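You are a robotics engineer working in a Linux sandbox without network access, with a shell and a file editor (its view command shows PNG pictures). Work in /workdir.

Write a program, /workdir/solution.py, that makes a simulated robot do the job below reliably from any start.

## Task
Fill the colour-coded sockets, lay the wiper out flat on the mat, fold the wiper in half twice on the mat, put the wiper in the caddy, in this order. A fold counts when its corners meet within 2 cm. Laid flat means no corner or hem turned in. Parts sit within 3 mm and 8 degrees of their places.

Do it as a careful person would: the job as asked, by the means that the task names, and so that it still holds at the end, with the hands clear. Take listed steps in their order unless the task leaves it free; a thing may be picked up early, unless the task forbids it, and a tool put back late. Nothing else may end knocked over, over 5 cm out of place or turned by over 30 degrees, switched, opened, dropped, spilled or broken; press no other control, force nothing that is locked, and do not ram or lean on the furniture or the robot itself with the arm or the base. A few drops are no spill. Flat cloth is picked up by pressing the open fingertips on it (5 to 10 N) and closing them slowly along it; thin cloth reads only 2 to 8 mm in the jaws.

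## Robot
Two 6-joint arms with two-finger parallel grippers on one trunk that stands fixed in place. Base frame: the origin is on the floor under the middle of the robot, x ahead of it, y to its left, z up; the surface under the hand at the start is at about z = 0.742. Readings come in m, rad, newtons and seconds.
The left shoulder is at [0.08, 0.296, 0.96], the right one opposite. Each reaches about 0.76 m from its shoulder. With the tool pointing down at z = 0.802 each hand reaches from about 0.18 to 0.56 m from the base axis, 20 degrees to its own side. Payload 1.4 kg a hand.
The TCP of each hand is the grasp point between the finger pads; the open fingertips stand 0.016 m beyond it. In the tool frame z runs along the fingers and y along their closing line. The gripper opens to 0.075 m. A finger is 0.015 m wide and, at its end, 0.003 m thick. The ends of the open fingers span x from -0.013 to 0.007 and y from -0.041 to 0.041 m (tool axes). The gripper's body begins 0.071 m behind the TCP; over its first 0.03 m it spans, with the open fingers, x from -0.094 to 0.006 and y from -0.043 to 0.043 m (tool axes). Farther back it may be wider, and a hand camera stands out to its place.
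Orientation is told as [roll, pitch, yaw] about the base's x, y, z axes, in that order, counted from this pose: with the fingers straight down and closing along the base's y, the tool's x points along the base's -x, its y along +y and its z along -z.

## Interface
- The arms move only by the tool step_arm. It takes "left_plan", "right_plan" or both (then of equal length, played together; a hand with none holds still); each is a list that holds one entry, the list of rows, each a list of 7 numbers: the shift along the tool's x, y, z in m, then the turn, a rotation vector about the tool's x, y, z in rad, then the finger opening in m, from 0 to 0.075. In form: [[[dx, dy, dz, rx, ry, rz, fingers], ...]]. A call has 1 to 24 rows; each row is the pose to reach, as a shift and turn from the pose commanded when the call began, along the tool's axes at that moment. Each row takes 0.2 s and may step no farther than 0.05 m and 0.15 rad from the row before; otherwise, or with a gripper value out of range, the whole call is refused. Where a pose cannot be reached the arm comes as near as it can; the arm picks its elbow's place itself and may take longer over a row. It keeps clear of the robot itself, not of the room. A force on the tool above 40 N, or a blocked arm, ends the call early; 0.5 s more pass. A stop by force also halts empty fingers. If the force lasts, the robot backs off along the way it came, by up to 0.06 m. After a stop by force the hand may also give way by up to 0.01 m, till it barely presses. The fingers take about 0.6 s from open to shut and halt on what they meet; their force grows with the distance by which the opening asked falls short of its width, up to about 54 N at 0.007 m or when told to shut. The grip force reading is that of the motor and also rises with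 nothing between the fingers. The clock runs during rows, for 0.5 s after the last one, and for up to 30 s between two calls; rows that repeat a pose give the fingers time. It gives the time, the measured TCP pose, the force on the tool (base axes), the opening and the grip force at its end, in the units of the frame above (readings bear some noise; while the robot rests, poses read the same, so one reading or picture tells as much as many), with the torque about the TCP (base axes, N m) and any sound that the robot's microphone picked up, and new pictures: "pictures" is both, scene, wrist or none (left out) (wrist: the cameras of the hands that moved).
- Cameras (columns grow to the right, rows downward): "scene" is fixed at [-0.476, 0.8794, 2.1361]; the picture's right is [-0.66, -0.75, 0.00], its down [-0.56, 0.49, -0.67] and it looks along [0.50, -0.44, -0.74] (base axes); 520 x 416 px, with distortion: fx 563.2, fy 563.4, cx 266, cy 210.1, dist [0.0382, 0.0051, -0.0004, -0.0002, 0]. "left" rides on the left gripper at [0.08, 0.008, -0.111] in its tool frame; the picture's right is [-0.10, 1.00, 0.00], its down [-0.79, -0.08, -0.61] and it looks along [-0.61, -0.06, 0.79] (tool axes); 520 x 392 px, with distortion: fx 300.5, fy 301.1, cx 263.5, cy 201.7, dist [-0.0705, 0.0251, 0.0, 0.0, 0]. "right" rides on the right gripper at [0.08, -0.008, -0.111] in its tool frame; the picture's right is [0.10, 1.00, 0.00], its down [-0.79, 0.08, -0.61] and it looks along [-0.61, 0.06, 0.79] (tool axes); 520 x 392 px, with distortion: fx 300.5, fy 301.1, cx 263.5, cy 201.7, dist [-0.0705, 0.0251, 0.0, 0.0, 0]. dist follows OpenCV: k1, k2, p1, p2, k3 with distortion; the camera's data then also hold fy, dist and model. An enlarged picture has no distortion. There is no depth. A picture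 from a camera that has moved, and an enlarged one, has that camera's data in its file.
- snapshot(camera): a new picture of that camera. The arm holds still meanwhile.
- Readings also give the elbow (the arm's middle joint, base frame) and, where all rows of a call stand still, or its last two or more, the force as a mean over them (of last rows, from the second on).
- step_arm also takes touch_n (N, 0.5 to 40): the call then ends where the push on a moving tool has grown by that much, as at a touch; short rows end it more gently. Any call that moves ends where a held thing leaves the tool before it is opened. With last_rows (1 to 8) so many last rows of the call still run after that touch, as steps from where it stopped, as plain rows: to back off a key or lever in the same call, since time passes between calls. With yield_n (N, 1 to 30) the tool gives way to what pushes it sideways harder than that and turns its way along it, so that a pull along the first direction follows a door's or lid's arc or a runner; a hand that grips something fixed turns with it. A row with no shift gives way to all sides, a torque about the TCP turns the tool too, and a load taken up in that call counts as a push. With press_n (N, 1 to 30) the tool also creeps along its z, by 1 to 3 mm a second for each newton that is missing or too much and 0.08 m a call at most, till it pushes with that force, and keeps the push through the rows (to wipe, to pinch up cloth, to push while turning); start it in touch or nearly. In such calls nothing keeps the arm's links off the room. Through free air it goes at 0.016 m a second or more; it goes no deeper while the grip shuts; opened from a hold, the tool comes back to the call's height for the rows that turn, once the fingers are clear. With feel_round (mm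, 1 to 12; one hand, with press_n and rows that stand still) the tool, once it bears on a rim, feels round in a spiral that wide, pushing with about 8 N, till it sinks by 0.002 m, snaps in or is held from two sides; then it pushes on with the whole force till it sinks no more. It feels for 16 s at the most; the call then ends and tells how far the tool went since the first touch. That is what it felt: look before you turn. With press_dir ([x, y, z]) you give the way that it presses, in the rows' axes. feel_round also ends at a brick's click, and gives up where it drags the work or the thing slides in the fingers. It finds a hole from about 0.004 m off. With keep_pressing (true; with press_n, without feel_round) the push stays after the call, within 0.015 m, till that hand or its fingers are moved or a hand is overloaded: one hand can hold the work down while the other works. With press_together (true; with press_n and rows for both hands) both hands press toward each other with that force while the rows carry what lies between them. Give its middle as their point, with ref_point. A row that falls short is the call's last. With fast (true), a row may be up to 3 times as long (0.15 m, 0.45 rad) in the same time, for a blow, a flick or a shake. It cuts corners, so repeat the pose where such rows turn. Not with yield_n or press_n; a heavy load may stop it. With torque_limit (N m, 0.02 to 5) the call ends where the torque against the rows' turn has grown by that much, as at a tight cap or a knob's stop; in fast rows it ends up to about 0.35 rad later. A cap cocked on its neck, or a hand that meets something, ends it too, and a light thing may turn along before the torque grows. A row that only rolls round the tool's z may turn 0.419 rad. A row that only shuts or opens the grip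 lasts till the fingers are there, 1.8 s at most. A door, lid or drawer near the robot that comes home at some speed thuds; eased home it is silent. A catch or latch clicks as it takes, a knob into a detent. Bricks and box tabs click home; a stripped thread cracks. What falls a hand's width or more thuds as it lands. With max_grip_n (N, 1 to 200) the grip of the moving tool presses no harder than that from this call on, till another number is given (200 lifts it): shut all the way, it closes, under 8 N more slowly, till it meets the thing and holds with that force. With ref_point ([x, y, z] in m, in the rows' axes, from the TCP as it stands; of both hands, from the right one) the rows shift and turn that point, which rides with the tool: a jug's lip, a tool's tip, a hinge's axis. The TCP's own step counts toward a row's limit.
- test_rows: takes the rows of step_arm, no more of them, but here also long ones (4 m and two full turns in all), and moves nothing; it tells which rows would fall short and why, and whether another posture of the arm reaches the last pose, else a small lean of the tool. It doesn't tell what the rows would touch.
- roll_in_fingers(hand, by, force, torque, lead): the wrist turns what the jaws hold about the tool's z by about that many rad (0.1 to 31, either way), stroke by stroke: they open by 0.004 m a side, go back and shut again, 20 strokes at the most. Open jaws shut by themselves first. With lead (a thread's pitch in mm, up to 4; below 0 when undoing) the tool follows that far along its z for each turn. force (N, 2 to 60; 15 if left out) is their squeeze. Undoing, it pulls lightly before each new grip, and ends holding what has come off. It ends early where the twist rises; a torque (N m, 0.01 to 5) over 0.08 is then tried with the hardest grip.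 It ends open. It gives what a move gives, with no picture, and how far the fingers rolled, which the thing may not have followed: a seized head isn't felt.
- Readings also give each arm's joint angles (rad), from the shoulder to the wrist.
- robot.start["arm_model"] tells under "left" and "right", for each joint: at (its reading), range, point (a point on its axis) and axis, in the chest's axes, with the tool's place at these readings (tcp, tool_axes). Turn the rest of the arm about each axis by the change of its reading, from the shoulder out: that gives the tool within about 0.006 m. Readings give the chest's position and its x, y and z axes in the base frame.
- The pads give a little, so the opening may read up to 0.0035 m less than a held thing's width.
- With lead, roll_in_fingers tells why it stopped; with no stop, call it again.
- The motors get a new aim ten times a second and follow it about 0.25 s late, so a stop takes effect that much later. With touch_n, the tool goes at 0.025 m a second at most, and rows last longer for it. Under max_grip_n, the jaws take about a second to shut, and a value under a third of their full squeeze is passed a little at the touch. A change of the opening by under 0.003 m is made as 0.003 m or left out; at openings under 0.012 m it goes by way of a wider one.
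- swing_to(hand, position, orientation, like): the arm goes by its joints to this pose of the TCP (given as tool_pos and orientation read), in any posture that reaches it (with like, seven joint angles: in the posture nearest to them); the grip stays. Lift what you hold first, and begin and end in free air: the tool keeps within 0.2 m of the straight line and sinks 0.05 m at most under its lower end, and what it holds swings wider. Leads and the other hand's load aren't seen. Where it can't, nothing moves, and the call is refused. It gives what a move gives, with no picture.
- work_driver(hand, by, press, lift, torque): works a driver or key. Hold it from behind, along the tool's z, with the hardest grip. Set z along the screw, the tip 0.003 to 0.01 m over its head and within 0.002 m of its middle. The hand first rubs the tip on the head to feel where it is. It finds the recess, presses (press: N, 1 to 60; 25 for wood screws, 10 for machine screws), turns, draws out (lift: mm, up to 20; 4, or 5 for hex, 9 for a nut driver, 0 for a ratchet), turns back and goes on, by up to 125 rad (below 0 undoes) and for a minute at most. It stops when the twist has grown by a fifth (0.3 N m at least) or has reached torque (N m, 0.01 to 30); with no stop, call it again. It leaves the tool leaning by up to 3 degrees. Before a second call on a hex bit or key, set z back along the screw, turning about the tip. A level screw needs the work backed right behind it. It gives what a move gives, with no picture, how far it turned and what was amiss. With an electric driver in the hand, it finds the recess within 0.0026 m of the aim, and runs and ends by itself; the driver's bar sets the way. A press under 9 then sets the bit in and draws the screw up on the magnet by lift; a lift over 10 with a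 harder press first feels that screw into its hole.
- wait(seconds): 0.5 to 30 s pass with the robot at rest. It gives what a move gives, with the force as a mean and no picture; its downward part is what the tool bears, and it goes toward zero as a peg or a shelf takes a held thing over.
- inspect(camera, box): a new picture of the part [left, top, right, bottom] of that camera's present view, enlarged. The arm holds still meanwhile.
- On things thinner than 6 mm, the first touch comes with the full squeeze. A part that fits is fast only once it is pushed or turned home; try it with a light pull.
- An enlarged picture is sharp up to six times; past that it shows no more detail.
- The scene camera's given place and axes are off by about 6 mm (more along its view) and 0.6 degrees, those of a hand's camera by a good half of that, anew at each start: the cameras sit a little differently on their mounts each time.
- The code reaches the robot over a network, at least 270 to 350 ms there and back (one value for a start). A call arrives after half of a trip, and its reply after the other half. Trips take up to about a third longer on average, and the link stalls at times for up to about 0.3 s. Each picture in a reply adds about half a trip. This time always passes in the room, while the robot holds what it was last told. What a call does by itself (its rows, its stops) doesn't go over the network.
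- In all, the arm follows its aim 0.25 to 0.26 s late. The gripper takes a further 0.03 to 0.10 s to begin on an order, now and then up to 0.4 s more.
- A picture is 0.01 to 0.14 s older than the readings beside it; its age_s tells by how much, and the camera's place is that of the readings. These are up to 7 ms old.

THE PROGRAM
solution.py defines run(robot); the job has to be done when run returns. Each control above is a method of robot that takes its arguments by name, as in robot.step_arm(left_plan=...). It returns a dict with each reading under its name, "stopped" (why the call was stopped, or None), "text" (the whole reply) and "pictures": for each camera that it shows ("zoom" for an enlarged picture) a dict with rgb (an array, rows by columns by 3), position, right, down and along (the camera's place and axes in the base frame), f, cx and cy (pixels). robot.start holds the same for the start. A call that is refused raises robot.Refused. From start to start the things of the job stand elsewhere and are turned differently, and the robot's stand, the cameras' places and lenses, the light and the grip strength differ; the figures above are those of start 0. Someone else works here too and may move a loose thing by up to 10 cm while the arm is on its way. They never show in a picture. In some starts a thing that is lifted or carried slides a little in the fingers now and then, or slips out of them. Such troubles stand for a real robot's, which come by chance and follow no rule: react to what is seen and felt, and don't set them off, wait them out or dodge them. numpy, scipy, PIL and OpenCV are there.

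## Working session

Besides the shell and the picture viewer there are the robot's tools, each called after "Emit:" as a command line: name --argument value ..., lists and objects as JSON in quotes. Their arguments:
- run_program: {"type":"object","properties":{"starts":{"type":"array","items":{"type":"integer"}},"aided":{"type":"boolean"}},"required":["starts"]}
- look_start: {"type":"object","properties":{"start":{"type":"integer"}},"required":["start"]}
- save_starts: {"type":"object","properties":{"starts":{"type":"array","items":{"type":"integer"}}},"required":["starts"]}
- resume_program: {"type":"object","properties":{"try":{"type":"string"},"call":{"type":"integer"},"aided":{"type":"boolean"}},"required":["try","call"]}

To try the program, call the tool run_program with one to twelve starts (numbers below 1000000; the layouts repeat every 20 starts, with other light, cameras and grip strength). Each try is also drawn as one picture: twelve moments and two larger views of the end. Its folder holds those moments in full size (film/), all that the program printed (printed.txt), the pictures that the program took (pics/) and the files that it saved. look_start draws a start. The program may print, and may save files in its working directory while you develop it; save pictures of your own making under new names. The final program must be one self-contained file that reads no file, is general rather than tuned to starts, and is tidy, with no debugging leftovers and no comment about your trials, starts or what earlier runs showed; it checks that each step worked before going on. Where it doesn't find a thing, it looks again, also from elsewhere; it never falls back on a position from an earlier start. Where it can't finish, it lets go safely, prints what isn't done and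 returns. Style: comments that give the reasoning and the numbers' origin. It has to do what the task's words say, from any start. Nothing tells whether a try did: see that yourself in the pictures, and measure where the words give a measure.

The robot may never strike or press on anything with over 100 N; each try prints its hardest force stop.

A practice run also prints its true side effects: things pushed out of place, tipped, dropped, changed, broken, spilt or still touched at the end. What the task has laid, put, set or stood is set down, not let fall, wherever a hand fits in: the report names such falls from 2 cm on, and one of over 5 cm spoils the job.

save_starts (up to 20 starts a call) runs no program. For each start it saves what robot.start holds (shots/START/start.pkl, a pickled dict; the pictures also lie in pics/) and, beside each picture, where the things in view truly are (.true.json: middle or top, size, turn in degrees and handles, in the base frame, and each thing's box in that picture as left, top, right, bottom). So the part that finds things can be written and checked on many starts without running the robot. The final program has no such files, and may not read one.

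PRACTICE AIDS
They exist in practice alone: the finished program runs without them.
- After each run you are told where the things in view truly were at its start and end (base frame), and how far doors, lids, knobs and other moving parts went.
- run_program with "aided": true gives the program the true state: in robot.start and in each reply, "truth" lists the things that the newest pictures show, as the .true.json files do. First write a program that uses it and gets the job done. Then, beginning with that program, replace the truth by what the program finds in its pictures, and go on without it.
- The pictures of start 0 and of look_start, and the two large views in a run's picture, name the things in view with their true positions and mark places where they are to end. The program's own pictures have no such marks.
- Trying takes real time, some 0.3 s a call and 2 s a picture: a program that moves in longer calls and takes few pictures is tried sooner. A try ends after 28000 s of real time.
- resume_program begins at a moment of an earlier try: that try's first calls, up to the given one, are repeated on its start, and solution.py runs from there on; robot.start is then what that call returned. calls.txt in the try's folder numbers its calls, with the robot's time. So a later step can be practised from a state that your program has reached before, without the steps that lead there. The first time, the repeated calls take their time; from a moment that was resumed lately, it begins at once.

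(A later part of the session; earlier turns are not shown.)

View /workdir/tmp/a.png

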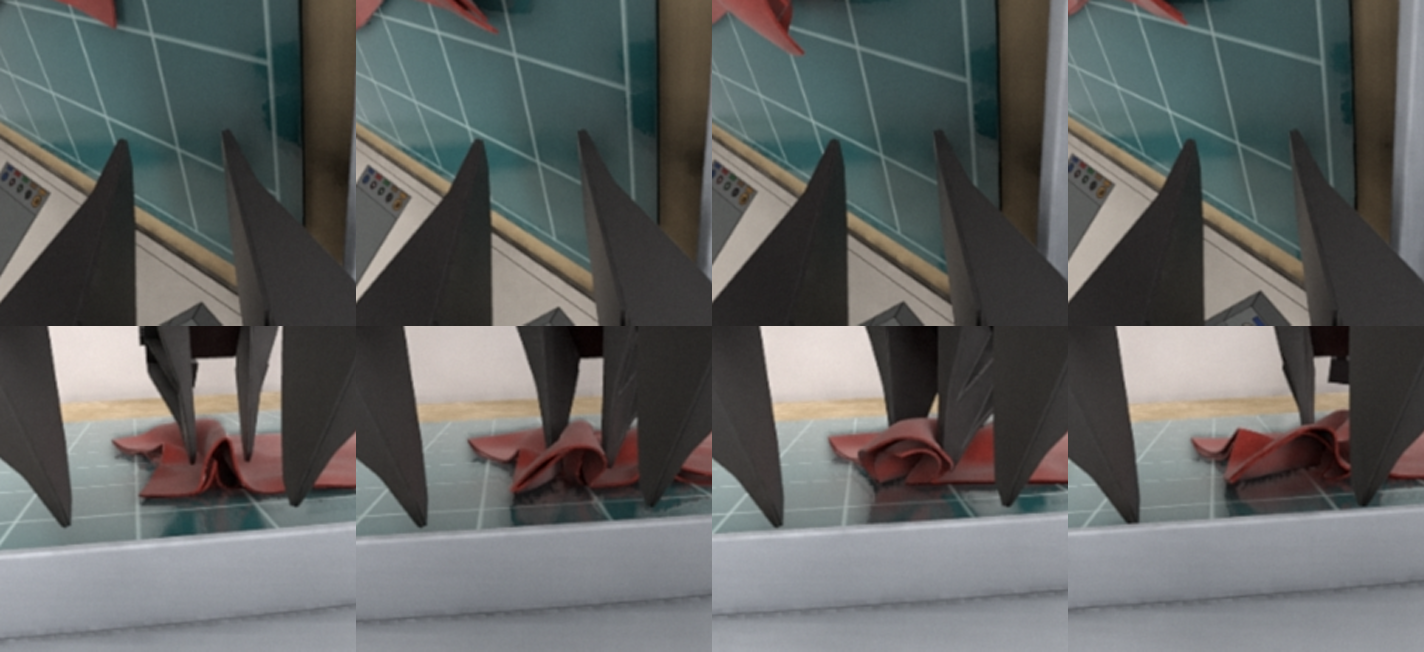

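```bash
cd /workdir && ls && wc -l src/*.py && cat mk.sh && cat src/10_geometry.py src/15_vision.py
```

```text
__pycache__
base.py
dev.py
e1.py
e10.py
e11.py
e12.py
e13.py
e14.py
e15.py
e16.py
e17.py
e18.py
e2.py
e3.py
e4.py
e5.py
e6.py
e7.py
e8.py
e9.py
ecloth.py
ed.py
k1.py
kin.py
lg.py
lib.py
mk.sh
montage.py
off.py
p1.py
p2.py
p3.py
p4.py
pics
pv.py
runs
shots
show.py
solution.py
src
start0
t1.py
t10.py
t11.py
t12.py
t13.py
t14.py
t2.py
t3.py
t4.py
t5.py
t6.py
t7.py
t8.py
t9.py
tmp
two.py
v1.py
v2.py
vis.py
  158 src/10_geometry.py
   79 src/15_vision.py
  345 src/20_arm.py
  197 src/30_mat.py
  253 src/50_parts.py
  354 src/55_kitting.py
 1386 total
#!/bin/bash
# mk.sh exp.py... -> solution.py with the dev harness ; lib.py for offline use
cat src/[1-8]*.py > lib.py
cat lib.py dev.py "$@" > solution.py
python3 -m py_compile solution.py
import copy

import cv2
import numpy as np
from scipy import ndimage
from scipy.optimize import least_squares
from scipy.spatial.transform import Rotation

# ---------------------------------------------------------------------------------------------
# Geometry and cameras
# ---------------------------------------------------------------------------------------------

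MAT_Z = 0.742                       # the work surface, as given
TABLE_Z = MAT_Z - 0.002             # the mat is 2 mm thick
OPEN = 0.075                        # the widest opening of the fingers
TIP = np.array([0.0, 0.0, 0.016])   # the fingertips in the tool frame; all poses below are theirs
DOWN = np.diag([-1.0, 1.0, -1.0])   # the tool's axes at roll = pitch = yaw = 0
UP = np.array([0.0, 0.0, 1.0])


class Unfinished(Exception):
    """A step can't be done; the text says why."""


def turn(rotvec):
    return Rotation.from_rotvec(rotvec).as_matrix()


def rotvec(matrix):
    return Rotation.from_matrix(matrix).as_rotvec()


def unit(v):
    v = np.asarray(v, float)
    return v / np.linalg.norm(v, axis=-1, keepdims=True)


def dist(a, b):
    return np.linalg.norm(np.asarray(a, float) - b, axis=-1)


def wrap(value, period=2 * np.pi):
    return (value + period / 2) % period - period / 2


def heading(angle):
    return np.array([np.cos(angle), np.sin(angle)])


def angle_of(v):
    return float(np.arctan2(v[1], v[0]))


def across(v):
    """The plane vector a quarter turn to the left of v."""
    return np.stack([-v[..., 1], v[..., 0]], -1)


def at(xy, z):
    """Plane points with a height added."""
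    xy = np.asarray(xy, float)[..., :2]
    return np.concatenate([xy, np.broadcast_to(z, xy.shape[:-1])[..., None]], -1)


def orthonormal(matrix):
    u, _, vt = np.linalg.svd(matrix)
    return u @ vt


def tool(yaw, tilt=0.0, roll=0.0):
    """Tool axes for a hand that faces `yaw`, its fingers leaning that way by `tilt`."""
    return Rotation.from_euler("ZYX", [yaw, -tilt, roll]).as_matrix() @ DOWN


def between(a, b, share):
    """The pose (place, axes) that share of the way from pose a to pose b."""
    return a[0] + share * (b[0] - a[0]), a[1] @ turn(share * rotvec(a[1].T @ b[1]))


class Camera:
    """A picture together with the pose and lens that took it."""

    def __init__(self, picture):
        self.rgb = picture["rgb"]
        self.p = np.array(picture["position"], float)
        self.R = orthonormal(np.stack([picture["right"], picture["down"], picture["along"]], 1))
        self.f = picture["f"]
        self.K = np.array([[self.f, 0, picture["cx"]], [0, picture.get("fy", self.f), picture["cy"]], [0, 0, 1.0]])
        self.lens = np.array(picture.get("dist", np.zeros(5)), float)
        self.clear = np.ones(self.rgb.shape[:2], bool)      # the pixels that the robot doesn't hide

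    def placed(self, p, R):
        other = copy.copy(self)
        other.p, other.R = p, R
        return other

    def nudged(self, step):
        """Shifted by step[:3] and turned by step[3:] about its own place, in base axes."""
        return self.placed(self.p + step[:3], turn(step[3:6]) @ self.R)

    def pixel(self, points):
        q = (np.asarray(points, float) - self.p) @ self.R
        depth = np.maximum(q[..., 2], 1e-4)
        x, y = q[..., 0] / depth, q[..., 1] / depth
        r2 = np.minimum(x * x + y * y, 3.0)     # the lens polynomial means nothing far outside
        k1, k2, p1, p2, k3 = self.lens
        gain = 1 + r2 * (k1 + r2 * (k2 + r2 * k3))
        xd = x * gain + 2 * p1 * x * y + p2 * (r2 + 2 * x * x)
        yd = y * gain + p1 * (r2 + 2 * y * y) + 2 * p2 * x * y
        return np.stack([self.K[0, 0] * xd + self.K[0, 2], self.K[1, 1] * yd + self.K[1, 2]], -1)

    def ray(self, pixels):
        pixels = np.asarray(pixels, float)
        flat = cv2.undistortPoints(pixels.reshape(-1, 1, 2), self.K, self.lens).reshape(pixels.shape)
        return at(flat, 1.0) @ self.R.T

    def on_plane(self, pixels, z):
        d = self.ray(pixels)
        return (self.p + d * ((z - self.p[2]) / np.minimum(d[..., 2], -1e-3))[..., None])[..., :2]

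    def inside(self, pixels, margin=2):
        height, width = self.rgb.shape[:2]
        return ((pixels >= margin) & (pixels <= [width - 1 - margin, height - 1 - margin])).all(-1)

    def sample(self, image, points):
        """Values of an image of this camera where the points appear (0 outside it)."""
        return sample(image, self.pixel(points))


def sample(image, pixels):
    pixels = np.clip(pixels, -10, 1e4)
    rows = [pixels[..., 1], pixels[..., 0]]
    image = np.asarray(image, np.float32)
    if image.ndim == 2:
        return ndimage.map_coordinates(image, rows, order=1)
    return np.stack([ndimage.map_coordinates(image[..., c], rows, order=1) for c in range(image.shape[2])], -1)


def smooth(image, sigma):
    return cv2.GaussianBlur(np.asarray(image, np.float32), (0, 0), sigma)


def disc(radius):
    return cv2.getStructuringElement(cv2.MORPH_ELLIPSE, (2 * radius + 1, 2 * radius + 1))


def opened(mask, radius):
    return cv2.morphologyEx(mask.astype(np.uint8), cv2.MORPH_OPEN, disc(radius)) > 0


def grown(mask, radius):
    return cv2.dilate(mask.astype(np.uint8), disc(radius)) > 0


def plane_grid(centre, half, step):
    """Plane points round a centre; the first index runs along x, the second along y."""
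    axes = [c + np.arange(-h, h + step / 2, step) for c, h in zip(centre, np.broadcast_to(half, 2))]
    return np.stack(np.meshgrid(*axes, indexing="ij"), -1)


# ---------------------------------------------------------------------------------------------
# Colours and edges
# ---------------------------------------------------------------------------------------------

def tints(rgb):
    """log(red / green) and log(green / blue): light and shade change them little."""
    red, green, blue = np.moveaxis(np.log(np.asarray(rgb, np.float32) + 8), -1, 0)
    return red - green, green - blue


def colour_masks(rgb):
    """Where a picture shows each of the five colours of the code.

    Their tints are about: red (1, 0.3), green (-0.5, 0.6), blue (-0.3, -0.4), yellow (0.3, 1),
    brown (0.25, 0.45).  Brown lies so near the table's (0.13, 0.22) that it is judged against it.
    """
    a, b = tints(smooth(rgb, 0.7))
    table = (a > 0.03) & (a < 0.2) & (b > 0.1) & (b < 0.32) & (rgb[..., 0] > 90)
    table_a, table_b = (np.median(a[table]), np.median(b[table])) if table.mean() > 0.03 else (0.13, 0.22)
    warmer = 0.5 * (a - table_a) + 0.87 * (b - table_b)
    yellow = (b > 0.48) & (a > 0.05) & (b - a > 0.3)
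    return {"red": (a > 0.5) & (a > b), "green": (a < -0.08) & (b > 0.25), "blue": b < -0.17, "yellow": yellow,
            "brown": (warmer > 0.12) & (b <= 0.6) & (a > 0.35 * b) & (a < 1.1 * b)}


def edge_profile(camera, pixels, normals, reach):
    """How sharply the colour changes along each normal, at half-pixel steps within `reach`."""
    if not hasattr(camera, "shades"):
        rgb = smooth(camera.rgb, 0.8)
        camera.shades = np.stack([0.7 * np.log(rgb.mean(-1) + 8), *tints(rgb)], -1)
    steps = np.arange(-reach - 1, reach + 1.01, 0.5)
    spots = pixels[:, None] + steps[:, None] * normals[:, None]
    shades = sample(camera.shades, spots)
    seen = sample(camera.clear, spots) > 0.99
    change = np.linalg.norm(shades[:, 4:] - shades[:, :-4], axis=-1)
    return steps[2:-2], change * (seen[:, 4:] & seen[:, :-4])


def fit_edges(camera, model, guess, spread, reaches):
    """Fits a wire model to the edges in a picture.

    model(x) gives points on its edges and points a little farther along them.  x stays near `guess`
    by `spread`; edges are sought within each of `reaches` (m) in turn.  Returns x and the share
    of the points in view that lie on an edge.
    """
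    guess, spread = np.array(guess, float), np.array(spread, float)
    x, share = guess, 0.0
    for reach in reaches:
        points, onward = model(x)
        pixels = camera.pixel(points)
        normals = unit(across(camera.pixel(onward) - pixels) + 1e-9)
        scale = camera.f / np.median(dist(points, camera.p))        # pixels per metre
        steps, change = edge_profile(camera, pixels, normals, max(2, round(reach * scale)))
        # Of two edges the nearer is the likelier, however strong the other is.
        peaks = (change[:, 1:-1] >= change[:, :-2]) & (change[:, 1:-1] > change[:, 2:]) & (change[:, 1:-1] > 0.04)
        worth = peaks * np.sqrt(np.minimum(change[:, 1:-1], 0.4)) * (1 - 0.5 * (steps[1:-1] / steps[-1]) ** 2)
        best, each = worth.argmax(1) + 1, np.arange(len(pixels))
        low, top, high = (change[each, best + k] for k in (-1, 0, 1))
        offsets = steps[best] + 0.25 * (high - low) / np.maximum(2 * top - low - high, 1e-6)
        found = worth.any(1)
        if found.sum() < 12:
            return x, 0.0
        targets = (pixels + offsets[:, None] * normals)[found]
        width = max(0.5, 0.2 * reach * scale)

        def gaps(x):
            return ((camera.pixel(model(x)[0][found]) - targets) * normals[found]).sum(1)

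        def misfit(z):
            # Neighbouring points err alike, so each counts for a third.  Far ones are other edges.
            u = gaps(guess + z * spread) / width
            return np.r_[u / np.sqrt(3 * (1 + u * u / 2)), z]

        x = guess + spread * least_squares(misfit, (x - guess) / spread, diff_step=None, max_nfev=6).x
        in_view = (sample(camera.clear, pixels) > 0.99).sum()
        share = (np.abs(gaps(x)) < max(0.8, 0.0004 * scale)).sum() / max(in_view, found.sum())
    return x, share
```

```bash
cd /workdir && cat src/20_arm.py
```

```text
# ---------------------------------------------------------------------------------------------
# The arms: joint model, calibration and motion
# ---------------------------------------------------------------------------------------------

JOINTS = [0, 1, 3, 4, 5, 6]     # of the seven angles read, the third belongs to no joint
DEG = np.pi / 180

# What is unknown of an arm, as (typical value, spread); both come from fitting this model to
# pictures of the mat's grid.  The wrist's zero points are by far the largest part.
ERRORS = np.array(
    [(0, s * DEG) for s in (0.7, 0.7, 0.7, 4, 2, 3)]                    # 0-5   joint zeros
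    + [(0, s) for s in (0.02, 0.015, 0.004)]                            # 6-8   place of the arm's foot
    + [(0, 0.4 * DEG), (-0.9 * DEG, 0.3 * DEG)]                         # 9-10  lean of that foot
    + [(0, s) for s in (0.003, 0.003, 0.005)]                           # 11-13 camera on its mount
    + [(0, 0.3 * DEG)] * 3                                              # 14-16 turn of that camera
    + [(0.33 * DEG, 0.15 * DEG)] * 2                                    # 17-18 wrist sag per N m
    + [(0.16 * DEG, 0.06 * DEG)])                                       # 19    half the gears' play
STIFFNESS = np.array([80, 80, 80, 12, 12, 12])   # N m per rad, from pressing on the mat
# The open fingers' corners that the camera sees outermost: the opening and one finger's thickness apart.
APEXES = np.array([[0.0065, -0.039, -0.0012], [0.0065, 0.039, -0.0012]])
# Hulls of a shut finger and of the gripper's body, from the fingertips, as the hand's camera shows them.
FINGER = np.array([(x, y, z) for z, far, thick in ((0.001, -0.004, 0.004), (-0.08, -0.068, 0.028))
                   for x in (0.0075, far) for y in (-0.001, thick)])
PALM = np.array([(x, y, z) for x, z, half in ((0.01, -0.073, 0.068), (-0.06, -0.065, 0.068), (-0.06, -0.125, 0.07),
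                                              (0.01, -0.11, 0.05)) for y in (-half, half)])
DECK = 0.16, 0.865      # the front and the top of the robot's own deck, as the hands' cameras show them


def hand_room(p, R, opening, points):
    """How far a hand at this pose, with its camera, stays from the nearest of the points."""
    x, y, z = ((np.reshape(points, (-1, 3)) - p) @ R).T
    y, up = np.abs(y), np.maximum(-z, 0)

    def outside(*gaps):
        return np.linalg.norm([np.maximum(np.maximum(low, high), 0) for low, high in gaps], axis=0)

    # A finger is a wedge: going up, it gains 0.7 mm in breadth and 0.32 mm in thickness per mm.
    finger = outside((-0.013 - 0.7 * up - x, x - 0.008), (opening / 2 - y, y - opening / 2 - 0.003 - 0.32 * up),
                     (z, up - 0.09))
    body = outside((-0.094 - x, x - 0.01), (y - 0.07, 0), (0.072 - up, 0))
    camera = outside((-x, x - 0.11), (y - 0.035, 0), (0.105 - up, 0))
    return np.min([finger, body, camera], initial=1.0)


class Arm:
    """Turns what one arm reads into where its hand truly is, and back."""

    def __init__(self, start, name):
        self.name = name
        self.side = 1 if name == "left" else -1
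        model = start["arm_model"][name]
        origin, axes = np.array(start["chest position"]), np.array(start["chest axes"]).T
        self.home = np.array(model["at"])[JOINTS]
        self.limits = np.array(model["range"])[JOINTS]
        self.pivots = origin + np.array(model["point"])[JOINTS] @ axes.T
        self.axes = unit(np.array(model["axis"])[JOINTS] @ axes.T)
        self.home_R = orthonormal(axes @ np.array(model["tool_axes"]).T)
        self.home_p = origin + axes @ model["tcp"] + self.home_R @ TIP
        self.foot = self.pivots[0, :2]

        self.errors = ERRORS[:, 0].copy()
        self.sightings = []         # (joint angles, their last directions, camera as read, camera as seen)
        self.apex_rays = None       # directions of the open fingertips in the camera's frame
        self.q = self.home
        self.way = np.zeros(6)
        self.read(start)
        self.command = self.read_p, self.read_R
        self.anchored = False       # whether the command is known exactly
        self.gap = OPEN
        camera = Camera(start["pictures"][name])
        self.lens = camera
        self.mount_p = self.read_R.T @ (camera.p - self.read_p)
        self.mount_R = self.read_R.T @ camera.R

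    def read(self, reply):
        def value(key):
            return np.array(reply[f"{self.name}_{key}"], float)

        q = value("joint angles")[JOINTS]
        self.way = np.clip(self.way + (q - self.q) / 0.003, -1, 1)     # the play is crossed in about 0.006 rad
        self.q = q
        self.read_R = Rotation.from_euler("xyz", value("orientation")).as_matrix() @ DOWN
        self.read_p = value("tool_pos") + self.read_R @ TIP
        self.force = value("ft_force")
        self.width = float(value("finger_gap"))

    def chain(self, q):
        """Fingertip pose, joint axes and joint points at the angles q (which may be stacked)."""
        R, t = np.eye(3), np.zeros(3)
        axes, pivots = [], []
        for j in range(6):
            axes.append(np.broadcast_to(R @ self.axes[j], q.shape[:-1] + (3,)))
            pivots.append(np.broadcast_to(R @ self.pivots[j] + t, q.shape[:-1] + (3,)))
            R = R @ turn((q[..., j, None] - self.home[j]) * self.axes[j])
            t = pivots[-1] - R @ self.pivots[j]
        return R @ self.home_p + t, R @ self.home_R, np.stack(axes, -2), np.stack(pivots, -2)

    def correct(self, p, R, q, way=0.0, errors=None):
        """The true fingertip pose for a pose read at the angles q."""
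        e = self.errors if errors is None else errors
        p0, R0, axes, pivots = self.chain(q)
        # The hand's weight (about 0.7 kg, 0.1 m behind the tips, and two 0.4 kg motors) bends the
        # wrist and, where it outweighs friction, settles which side of its play a joint rests on.
        arm = 0.7 * ((p0 + R0 @ [-0.04, 0, -0.106])[..., None, :] - pivots)
        arm[..., 3, :] += 0.4 * (pivots[..., 4, :] + pivots[..., 5, :] - 2 * pivots[..., 3, :])
        arm[..., 4, :] += 0.4 * (pivots[..., 5, :] - pivots[..., 4, :])
        load = (np.cross(arm, -9.81 * UP) * axes).sum(-1) * [1, 0, 0, 1, 1, 1]
        play = e[19] * np.tanh((load - 0.05 * way) / 0.04) * [1, 0, 0, 1, 1, 1]
        p1, R1, _, _ = self.chain(q + e[:6] + load * [0, 0, 0, e[17], e[18], 0] + play)
        lean = turn([e[9], e[10], 0])
        change = lean @ R1 @ np.swapaxes(R0, -1, -2)
        p1 = self.pivots[0] + (p1 - self.pivots[0]) @ lean.T + e[6:9]
        return p1 + (change @ (p - p0)[..., None])[..., 0], change @ R

    @property
    def pose(self):
        return self.correct(self.read_p, self.read_R, self.q, self.way)

    def mount(self, errors=None):
        """The camera's true place and axes in the fingertips' frame."""
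        e = self.errors if errors is None else errors
        return self.mount_p + e[11:14], turn(e[14:17]) @ self.mount_R

    def camera_at(self, p, R, camera=None):
        """This hand's camera with the fingertips truly at the given pose."""
        mount_p, mount_R = self.mount()
        return (camera or self.lens).placed(p + R @ mount_p, R @ mount_R)

    def pose_of(self, camera):
        """The fingertip pose that goes with a true pose of this hand's camera."""
        mount_p, mount_R = self.mount()
        R = camera.R @ mount_R.T
        return camera.p - R @ mount_p, R

    def true_camera(self, picture):
        camera = Camera(picture)
        R = camera.R @ self.mount_R.T
        p = camera.p - R @ self.mount_p
        true = self.camera_at(*self.correct(p, R, self.q, self.way), camera)
        true.reading = self.q, self.way, p, R
        true.clear = self.unhidden(camera, self.width)
        if true.p[0] < DECK[0] + 0.02:      # from here the deck may be in the way
            size = camera.rgb.shape[1::-1]
            pixels = plane_grid(np.divide(size, 2), np.divide(size, 2), 4).transpose(1, 0, 2)
            past_deck = (true.on_plane(pixels, DECK[1])[..., 0] > DECK[0] + 0.003).astype(np.uint8)
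            true.clear &= cv2.resize(past_deck, size) > 0
        return true

    def unhidden(self, camera, opening):
        """The pixels of this hand's camera that its own gripper leaves free."""
        view = self.camera_at(np.zeros(3), np.eye(3), camera)
        hidden = np.zeros(camera.rgb.shape[:2], np.uint8)
        for corners in (FINGER + [0, opening / 2, 0], (FINGER + [0, opening / 2, 0]) * [1, -1, 1], PALM):
            cv2.fillConvexPoly(hidden, cv2.convexHull(np.round(view.pixel(corners)).astype(np.int32)), 1)
        return hidden == 0

    def learn(self, seen):
        """Refits the errors with one more picture whose true pose is known."""
        self.sightings.append((*seen.reading, seen.p, seen.R))
        self.refit()

    def refit(self):
        q, way, p, R, seen_p, seen_R = map(np.array, zip(*self.sightings))

        def misfit(scaled, trust):
            e = ERRORS[:, 0] + scaled * ERRORS[:, 1]
            true_p, true_R = self.correct(p, R, q, way, e)
            mount_p, mount_R = self.mount(e)
            # A grid picture gives the camera's pose to about 0.5 mm and 0.1 degrees.
            each = np.hstack([(true_p + true_R @ mount_p - seen_p) / 0.0005,
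                              rotvec(true_R @ mount_R @ np.swapaxes(seen_R, 1, 2)) / (0.1 * DEG)])
            rest = [scaled]
            if self.apex_rays is not None:
                rays = self.apex_rays @ mount_R.T
                rays = rays / rays[:, 2:]
                apex = mount_p + rays.mean(0) * np.ptp(APEXES[:, 1]) / np.ptp(rays[:, 1])
                rest.append((apex - APEXES.mean(0)) / [0.0005, 0.0004, 0.0008])
            return np.concatenate([(each * trust[:, None]).ravel(), *rest])

        scaled, trust = (self.errors - ERRORS[:, 0]) / ERRORS[:, 1], np.ones(len(q))
        for _ in range(3):      # pictures that disagree with the others count for less each round
            scaled = least_squares(misfit, scaled, args=(trust,), max_nfev=4).x
            each = misfit(scaled, np.ones(len(q)))[:6 * len(q)].reshape(-1, 6)
            trust = 1 / np.sqrt(1 + (each ** 2).mean(1) / 4)
        self.errors = ERRORS[:, 0] + scaled * ERRORS[:, 1]

    def solve(self, p, R, q=None):
        """Joint angles, as read, that truly put the fingertips at the pose; None if out of reach."""
        q = self.q if q is None else q
        for _ in range(25):
            p0, R0, axes, pivots = self.chain(q)
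            p1, R1 = self.correct(p0, R0, q)
            miss = np.r_[p - p1, 0.2 * rotvec(R @ R1.T)]        # 0.2 m: about the hand's length
            if np.linalg.norm(miss) < 1e-4:
                return q
            jacobian = np.vstack([np.cross(axes, p0 - pivots).T, 0.2 * axes.T])
            step = np.linalg.solve(jacobian.T @ jacobian + 1e-5 * np.eye(6), jacobian.T @ miss)
            moved = np.clip(q + step * min(1, 0.5 / np.abs(step).max()), *self.limits.T)
            moved[2] = max(moved[2], 0.3)       # the elbow is straight at about 0.24 rad; stay above it
            if np.abs(moved - q).max() < 1e-5:
                break
            q = moved
        return None

    def strain(self, q, force):
        """By how much the soft joints must be commanded past q to press straight down with a force."""
        p, _, axes, pivots = self.chain(q)
        return -force * np.cross(axes, p - pivots)[:, 2] / STIFFNESS

    def ease(self, p, R):
        """How far (rad) the pose keeps every joint from its end and the elbow from straight."""
        q = self.solve(p, R, self.home)
        if q is None:
            return -1.0
        return min((q - self.limits[:, 0]).min(), (self.limits[:, 1] - q).min(), (q[2] - 0.45) / 2)

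    def least_tilt(self, points, yaw, least=0.0):
        """The smallest forward lean of the fingers at which the hand reaches all the points; else 0.7."""
        for tilt in np.arange(least, 0.66, 0.075):
            if all(self.ease(p, tool(yaw, tilt)) > 0.03 for p in points):
                return tilt
        return 0.7

    def outward(self, point):
        """The direction in which the arm points when it reaches for a point."""
        return angle_of(np.asarray(point)[:2] - self.foot)


class Rig:
    """Both arms and the robot's calls, in true coordinates."""

    def __init__(self, robot):
        self.robot = robot
        self.left, self.right = self.arms = Arm(robot.start, "left"), Arm(robot.start, "right")
        self.scene = Camera(robot.start["pictures"]["scene"])
        self.mat = None             # the mat's middle, once it is found

    def step(self, rows, **options):
        """One call of step_arm; `rows` maps each arm that moves to its rows."""
        plans = {f"{arm.name}_plan": [[[float(v) for v in row] for row in plan]] for arm, plan in rows.items()}
        reply = self.robot.step_arm(**plans, pictures="none", **options)
        for arm in self.arms:
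            arm.read(reply)
        for arm, plan in rows.items():
            arm.gap = float(plan[-1][6])
        return reply

    def follow(self, paths, **options):
        """Runs each arm through its list of (place, axes, opening), all lists equally long.

        A fourth entry, if there is one, is a force (N) with which the tips are to press down there.
        Returns why the robot stopped early, or None.
        """
        aims = {}
        for arm, path in paths.items():
            q, aims[arm] = arm.q, []
            for p, R, gap, *press in path:
                q = arm.solve(p, R, q)
                if q is None:
                    raise Unfinished(f"the {arm.name} hand can't reach {np.round(p, 3)}")
                p, R = arm.chain(q + arm.strain(q, sum(press)))[:2]
                aims[arm].append((p - R @ TIP, R, gap))
        rows = {arm: [(arm.command[0] - arm.command[1] @ TIP, arm.command[1], arm.gap)] for arm in aims}
        for i in range(len(path)):      # rows longer than the robot takes (0.05 m, 0.15 rad) are split
            pairs = {arm: (rows[arm][-1], aims[arm][i]) for arm in aims}
            count = int(max(max(dist(a[0], b[0]) / 0.048, np.linalg.norm(rotvec(a[1].T @ b[1])) / 0.145)
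                            for a, b in pairs.values())) + 1
            for arm, (a, b) in pairs.items():
                rows[arm] += [(*between(a, b, (k + 1) / count), b[2]) for k in range(count)]
        for first in range(0, len(rows[arm]) - 1, 24):
            plans = {}
            for arm, plan in rows.items():
                p0, R0, _ = plan[first]
                plans[arm] = [[*(R0.T @ (p - p0)), *rotvec(R0.T @ R), gap] for p, R, gap in plan[first + 1:first + 25]]
            reply = self.step(plans, **options)
            stopped = reply["stopped"] or ("a row fell short" if "short" in reply["text"] else None)
            for arm, plan in rows.items():
                p, R, _ = plan[:first + 25][-1]
                arm.command = p + R @ TIP, R
            if stopped:
                # After a stop the robot takes the places reached as its command, for both arms.
                for arm in self.arms if reply["stopped"] else rows:
                    arm.command, arm.anchored = (arm.read_p, arm.read_R), False
                return stopped
        return None

    def line(self, goals, pace=0.04, hold=0):
        """Straight paths from the commanded poses to the goals, in rows of at most `pace` m."""
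        starts, count = {}, 1
        for arm, (p, R, _) in goals.items():
            q = arm.solve(*arm.correct(*arm.command, arm.q))
            starts[arm] = p0, R0 = arm.correct(*arm.command, arm.q if q is None else q)
            count = max(count, dist(p, p0) / pace, np.linalg.norm(rotvec(R0.T @ R)) / min(0.12, 6 * pace))
        shares = np.r_[np.linspace(0, 1, int(np.ceil(count)) + 1)[1:], np.ones(hold)]
        paths = {}
        for arm, (p, R, gap) in goals.items():
            paths[arm] = [(*between(starts[arm], (p, R), s), arm.gap if gap is None else gap) for s in shares]
        return paths

    def move(self, goals, pace=0.04, hold=0, **options):
        """Moves arms straight to their (place, axes, opening); an opening of None stays."""
        return self.follow(self.line(goals, pace, hold), **options)

    def fly(self, goals, pace=0.04, hold=0, **options):
        """A move that ends in free air, and must not be stopped."""
        stopped = self.move(goals, pace, hold, **options)
        if stopped:
            raise Unfinished(f"a move was cut short: {stopped}")
        for arm, (p, _, _) in goals.items():
            if not arm.anchored and p[2] > MAT_Z + 0.07:
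                self.anchor(arm)

    def anchor(self, arm):
        """Rows count from the last command, which a stop leaves uncertain; a swing names it outright."""
        p, R = arm.command
        try:
            reply = self.robot.swing_to(hand=arm.name, position=(p - R @ TIP).tolist(), like=np.insert(arm.q, 2, 0).tolist(),
                                        orientation=Rotation.from_matrix(R @ DOWN).as_euler("xyz").tolist())
        except self.robot.Refused:
            return
        arm.read(reply)
        arm.anchored = True

    def allows(self, arm, poses):
        """Whether the robot would take a hand through these poses; it keeps it clear of its own body."""
        (p0, R0), q, rows = arm.command, arm.q, []
        for p, R in poses:
            q = arm.solve(p, R, q)
            if q is None:
                return False
            p, R = arm.chain(q)[:2]
            rows.append([float(v) for v in (*(R0.T @ (p - R @ TIP - p0 + R0 @ TIP)), *rotvec(R0.T @ R), arm.gap)])
        return "short" not in self.robot.test_rows(**{f"{arm.name}_plan": [rows]})["text"]

    def grip(self, openings, rows=3, **options):
        """Sets the fingers without moving the arms."""
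        return self.step({arm: [[0] * 6 + [gap]] * rows for arm, gap in openings.items()}, **options)

    def look(self, arm, box=None):
        """A picture from a hand, enlarged to `box` if given, with the camera's true pose."""
        if box is None:
            return arm.true_camera(self.robot.snapshot(camera=arm.name)["pictures"][arm.name])
        return arm.true_camera(self.robot.inspect(camera=arm.name, box=[int(v) for v in box])["pictures"]["zoom"])
```

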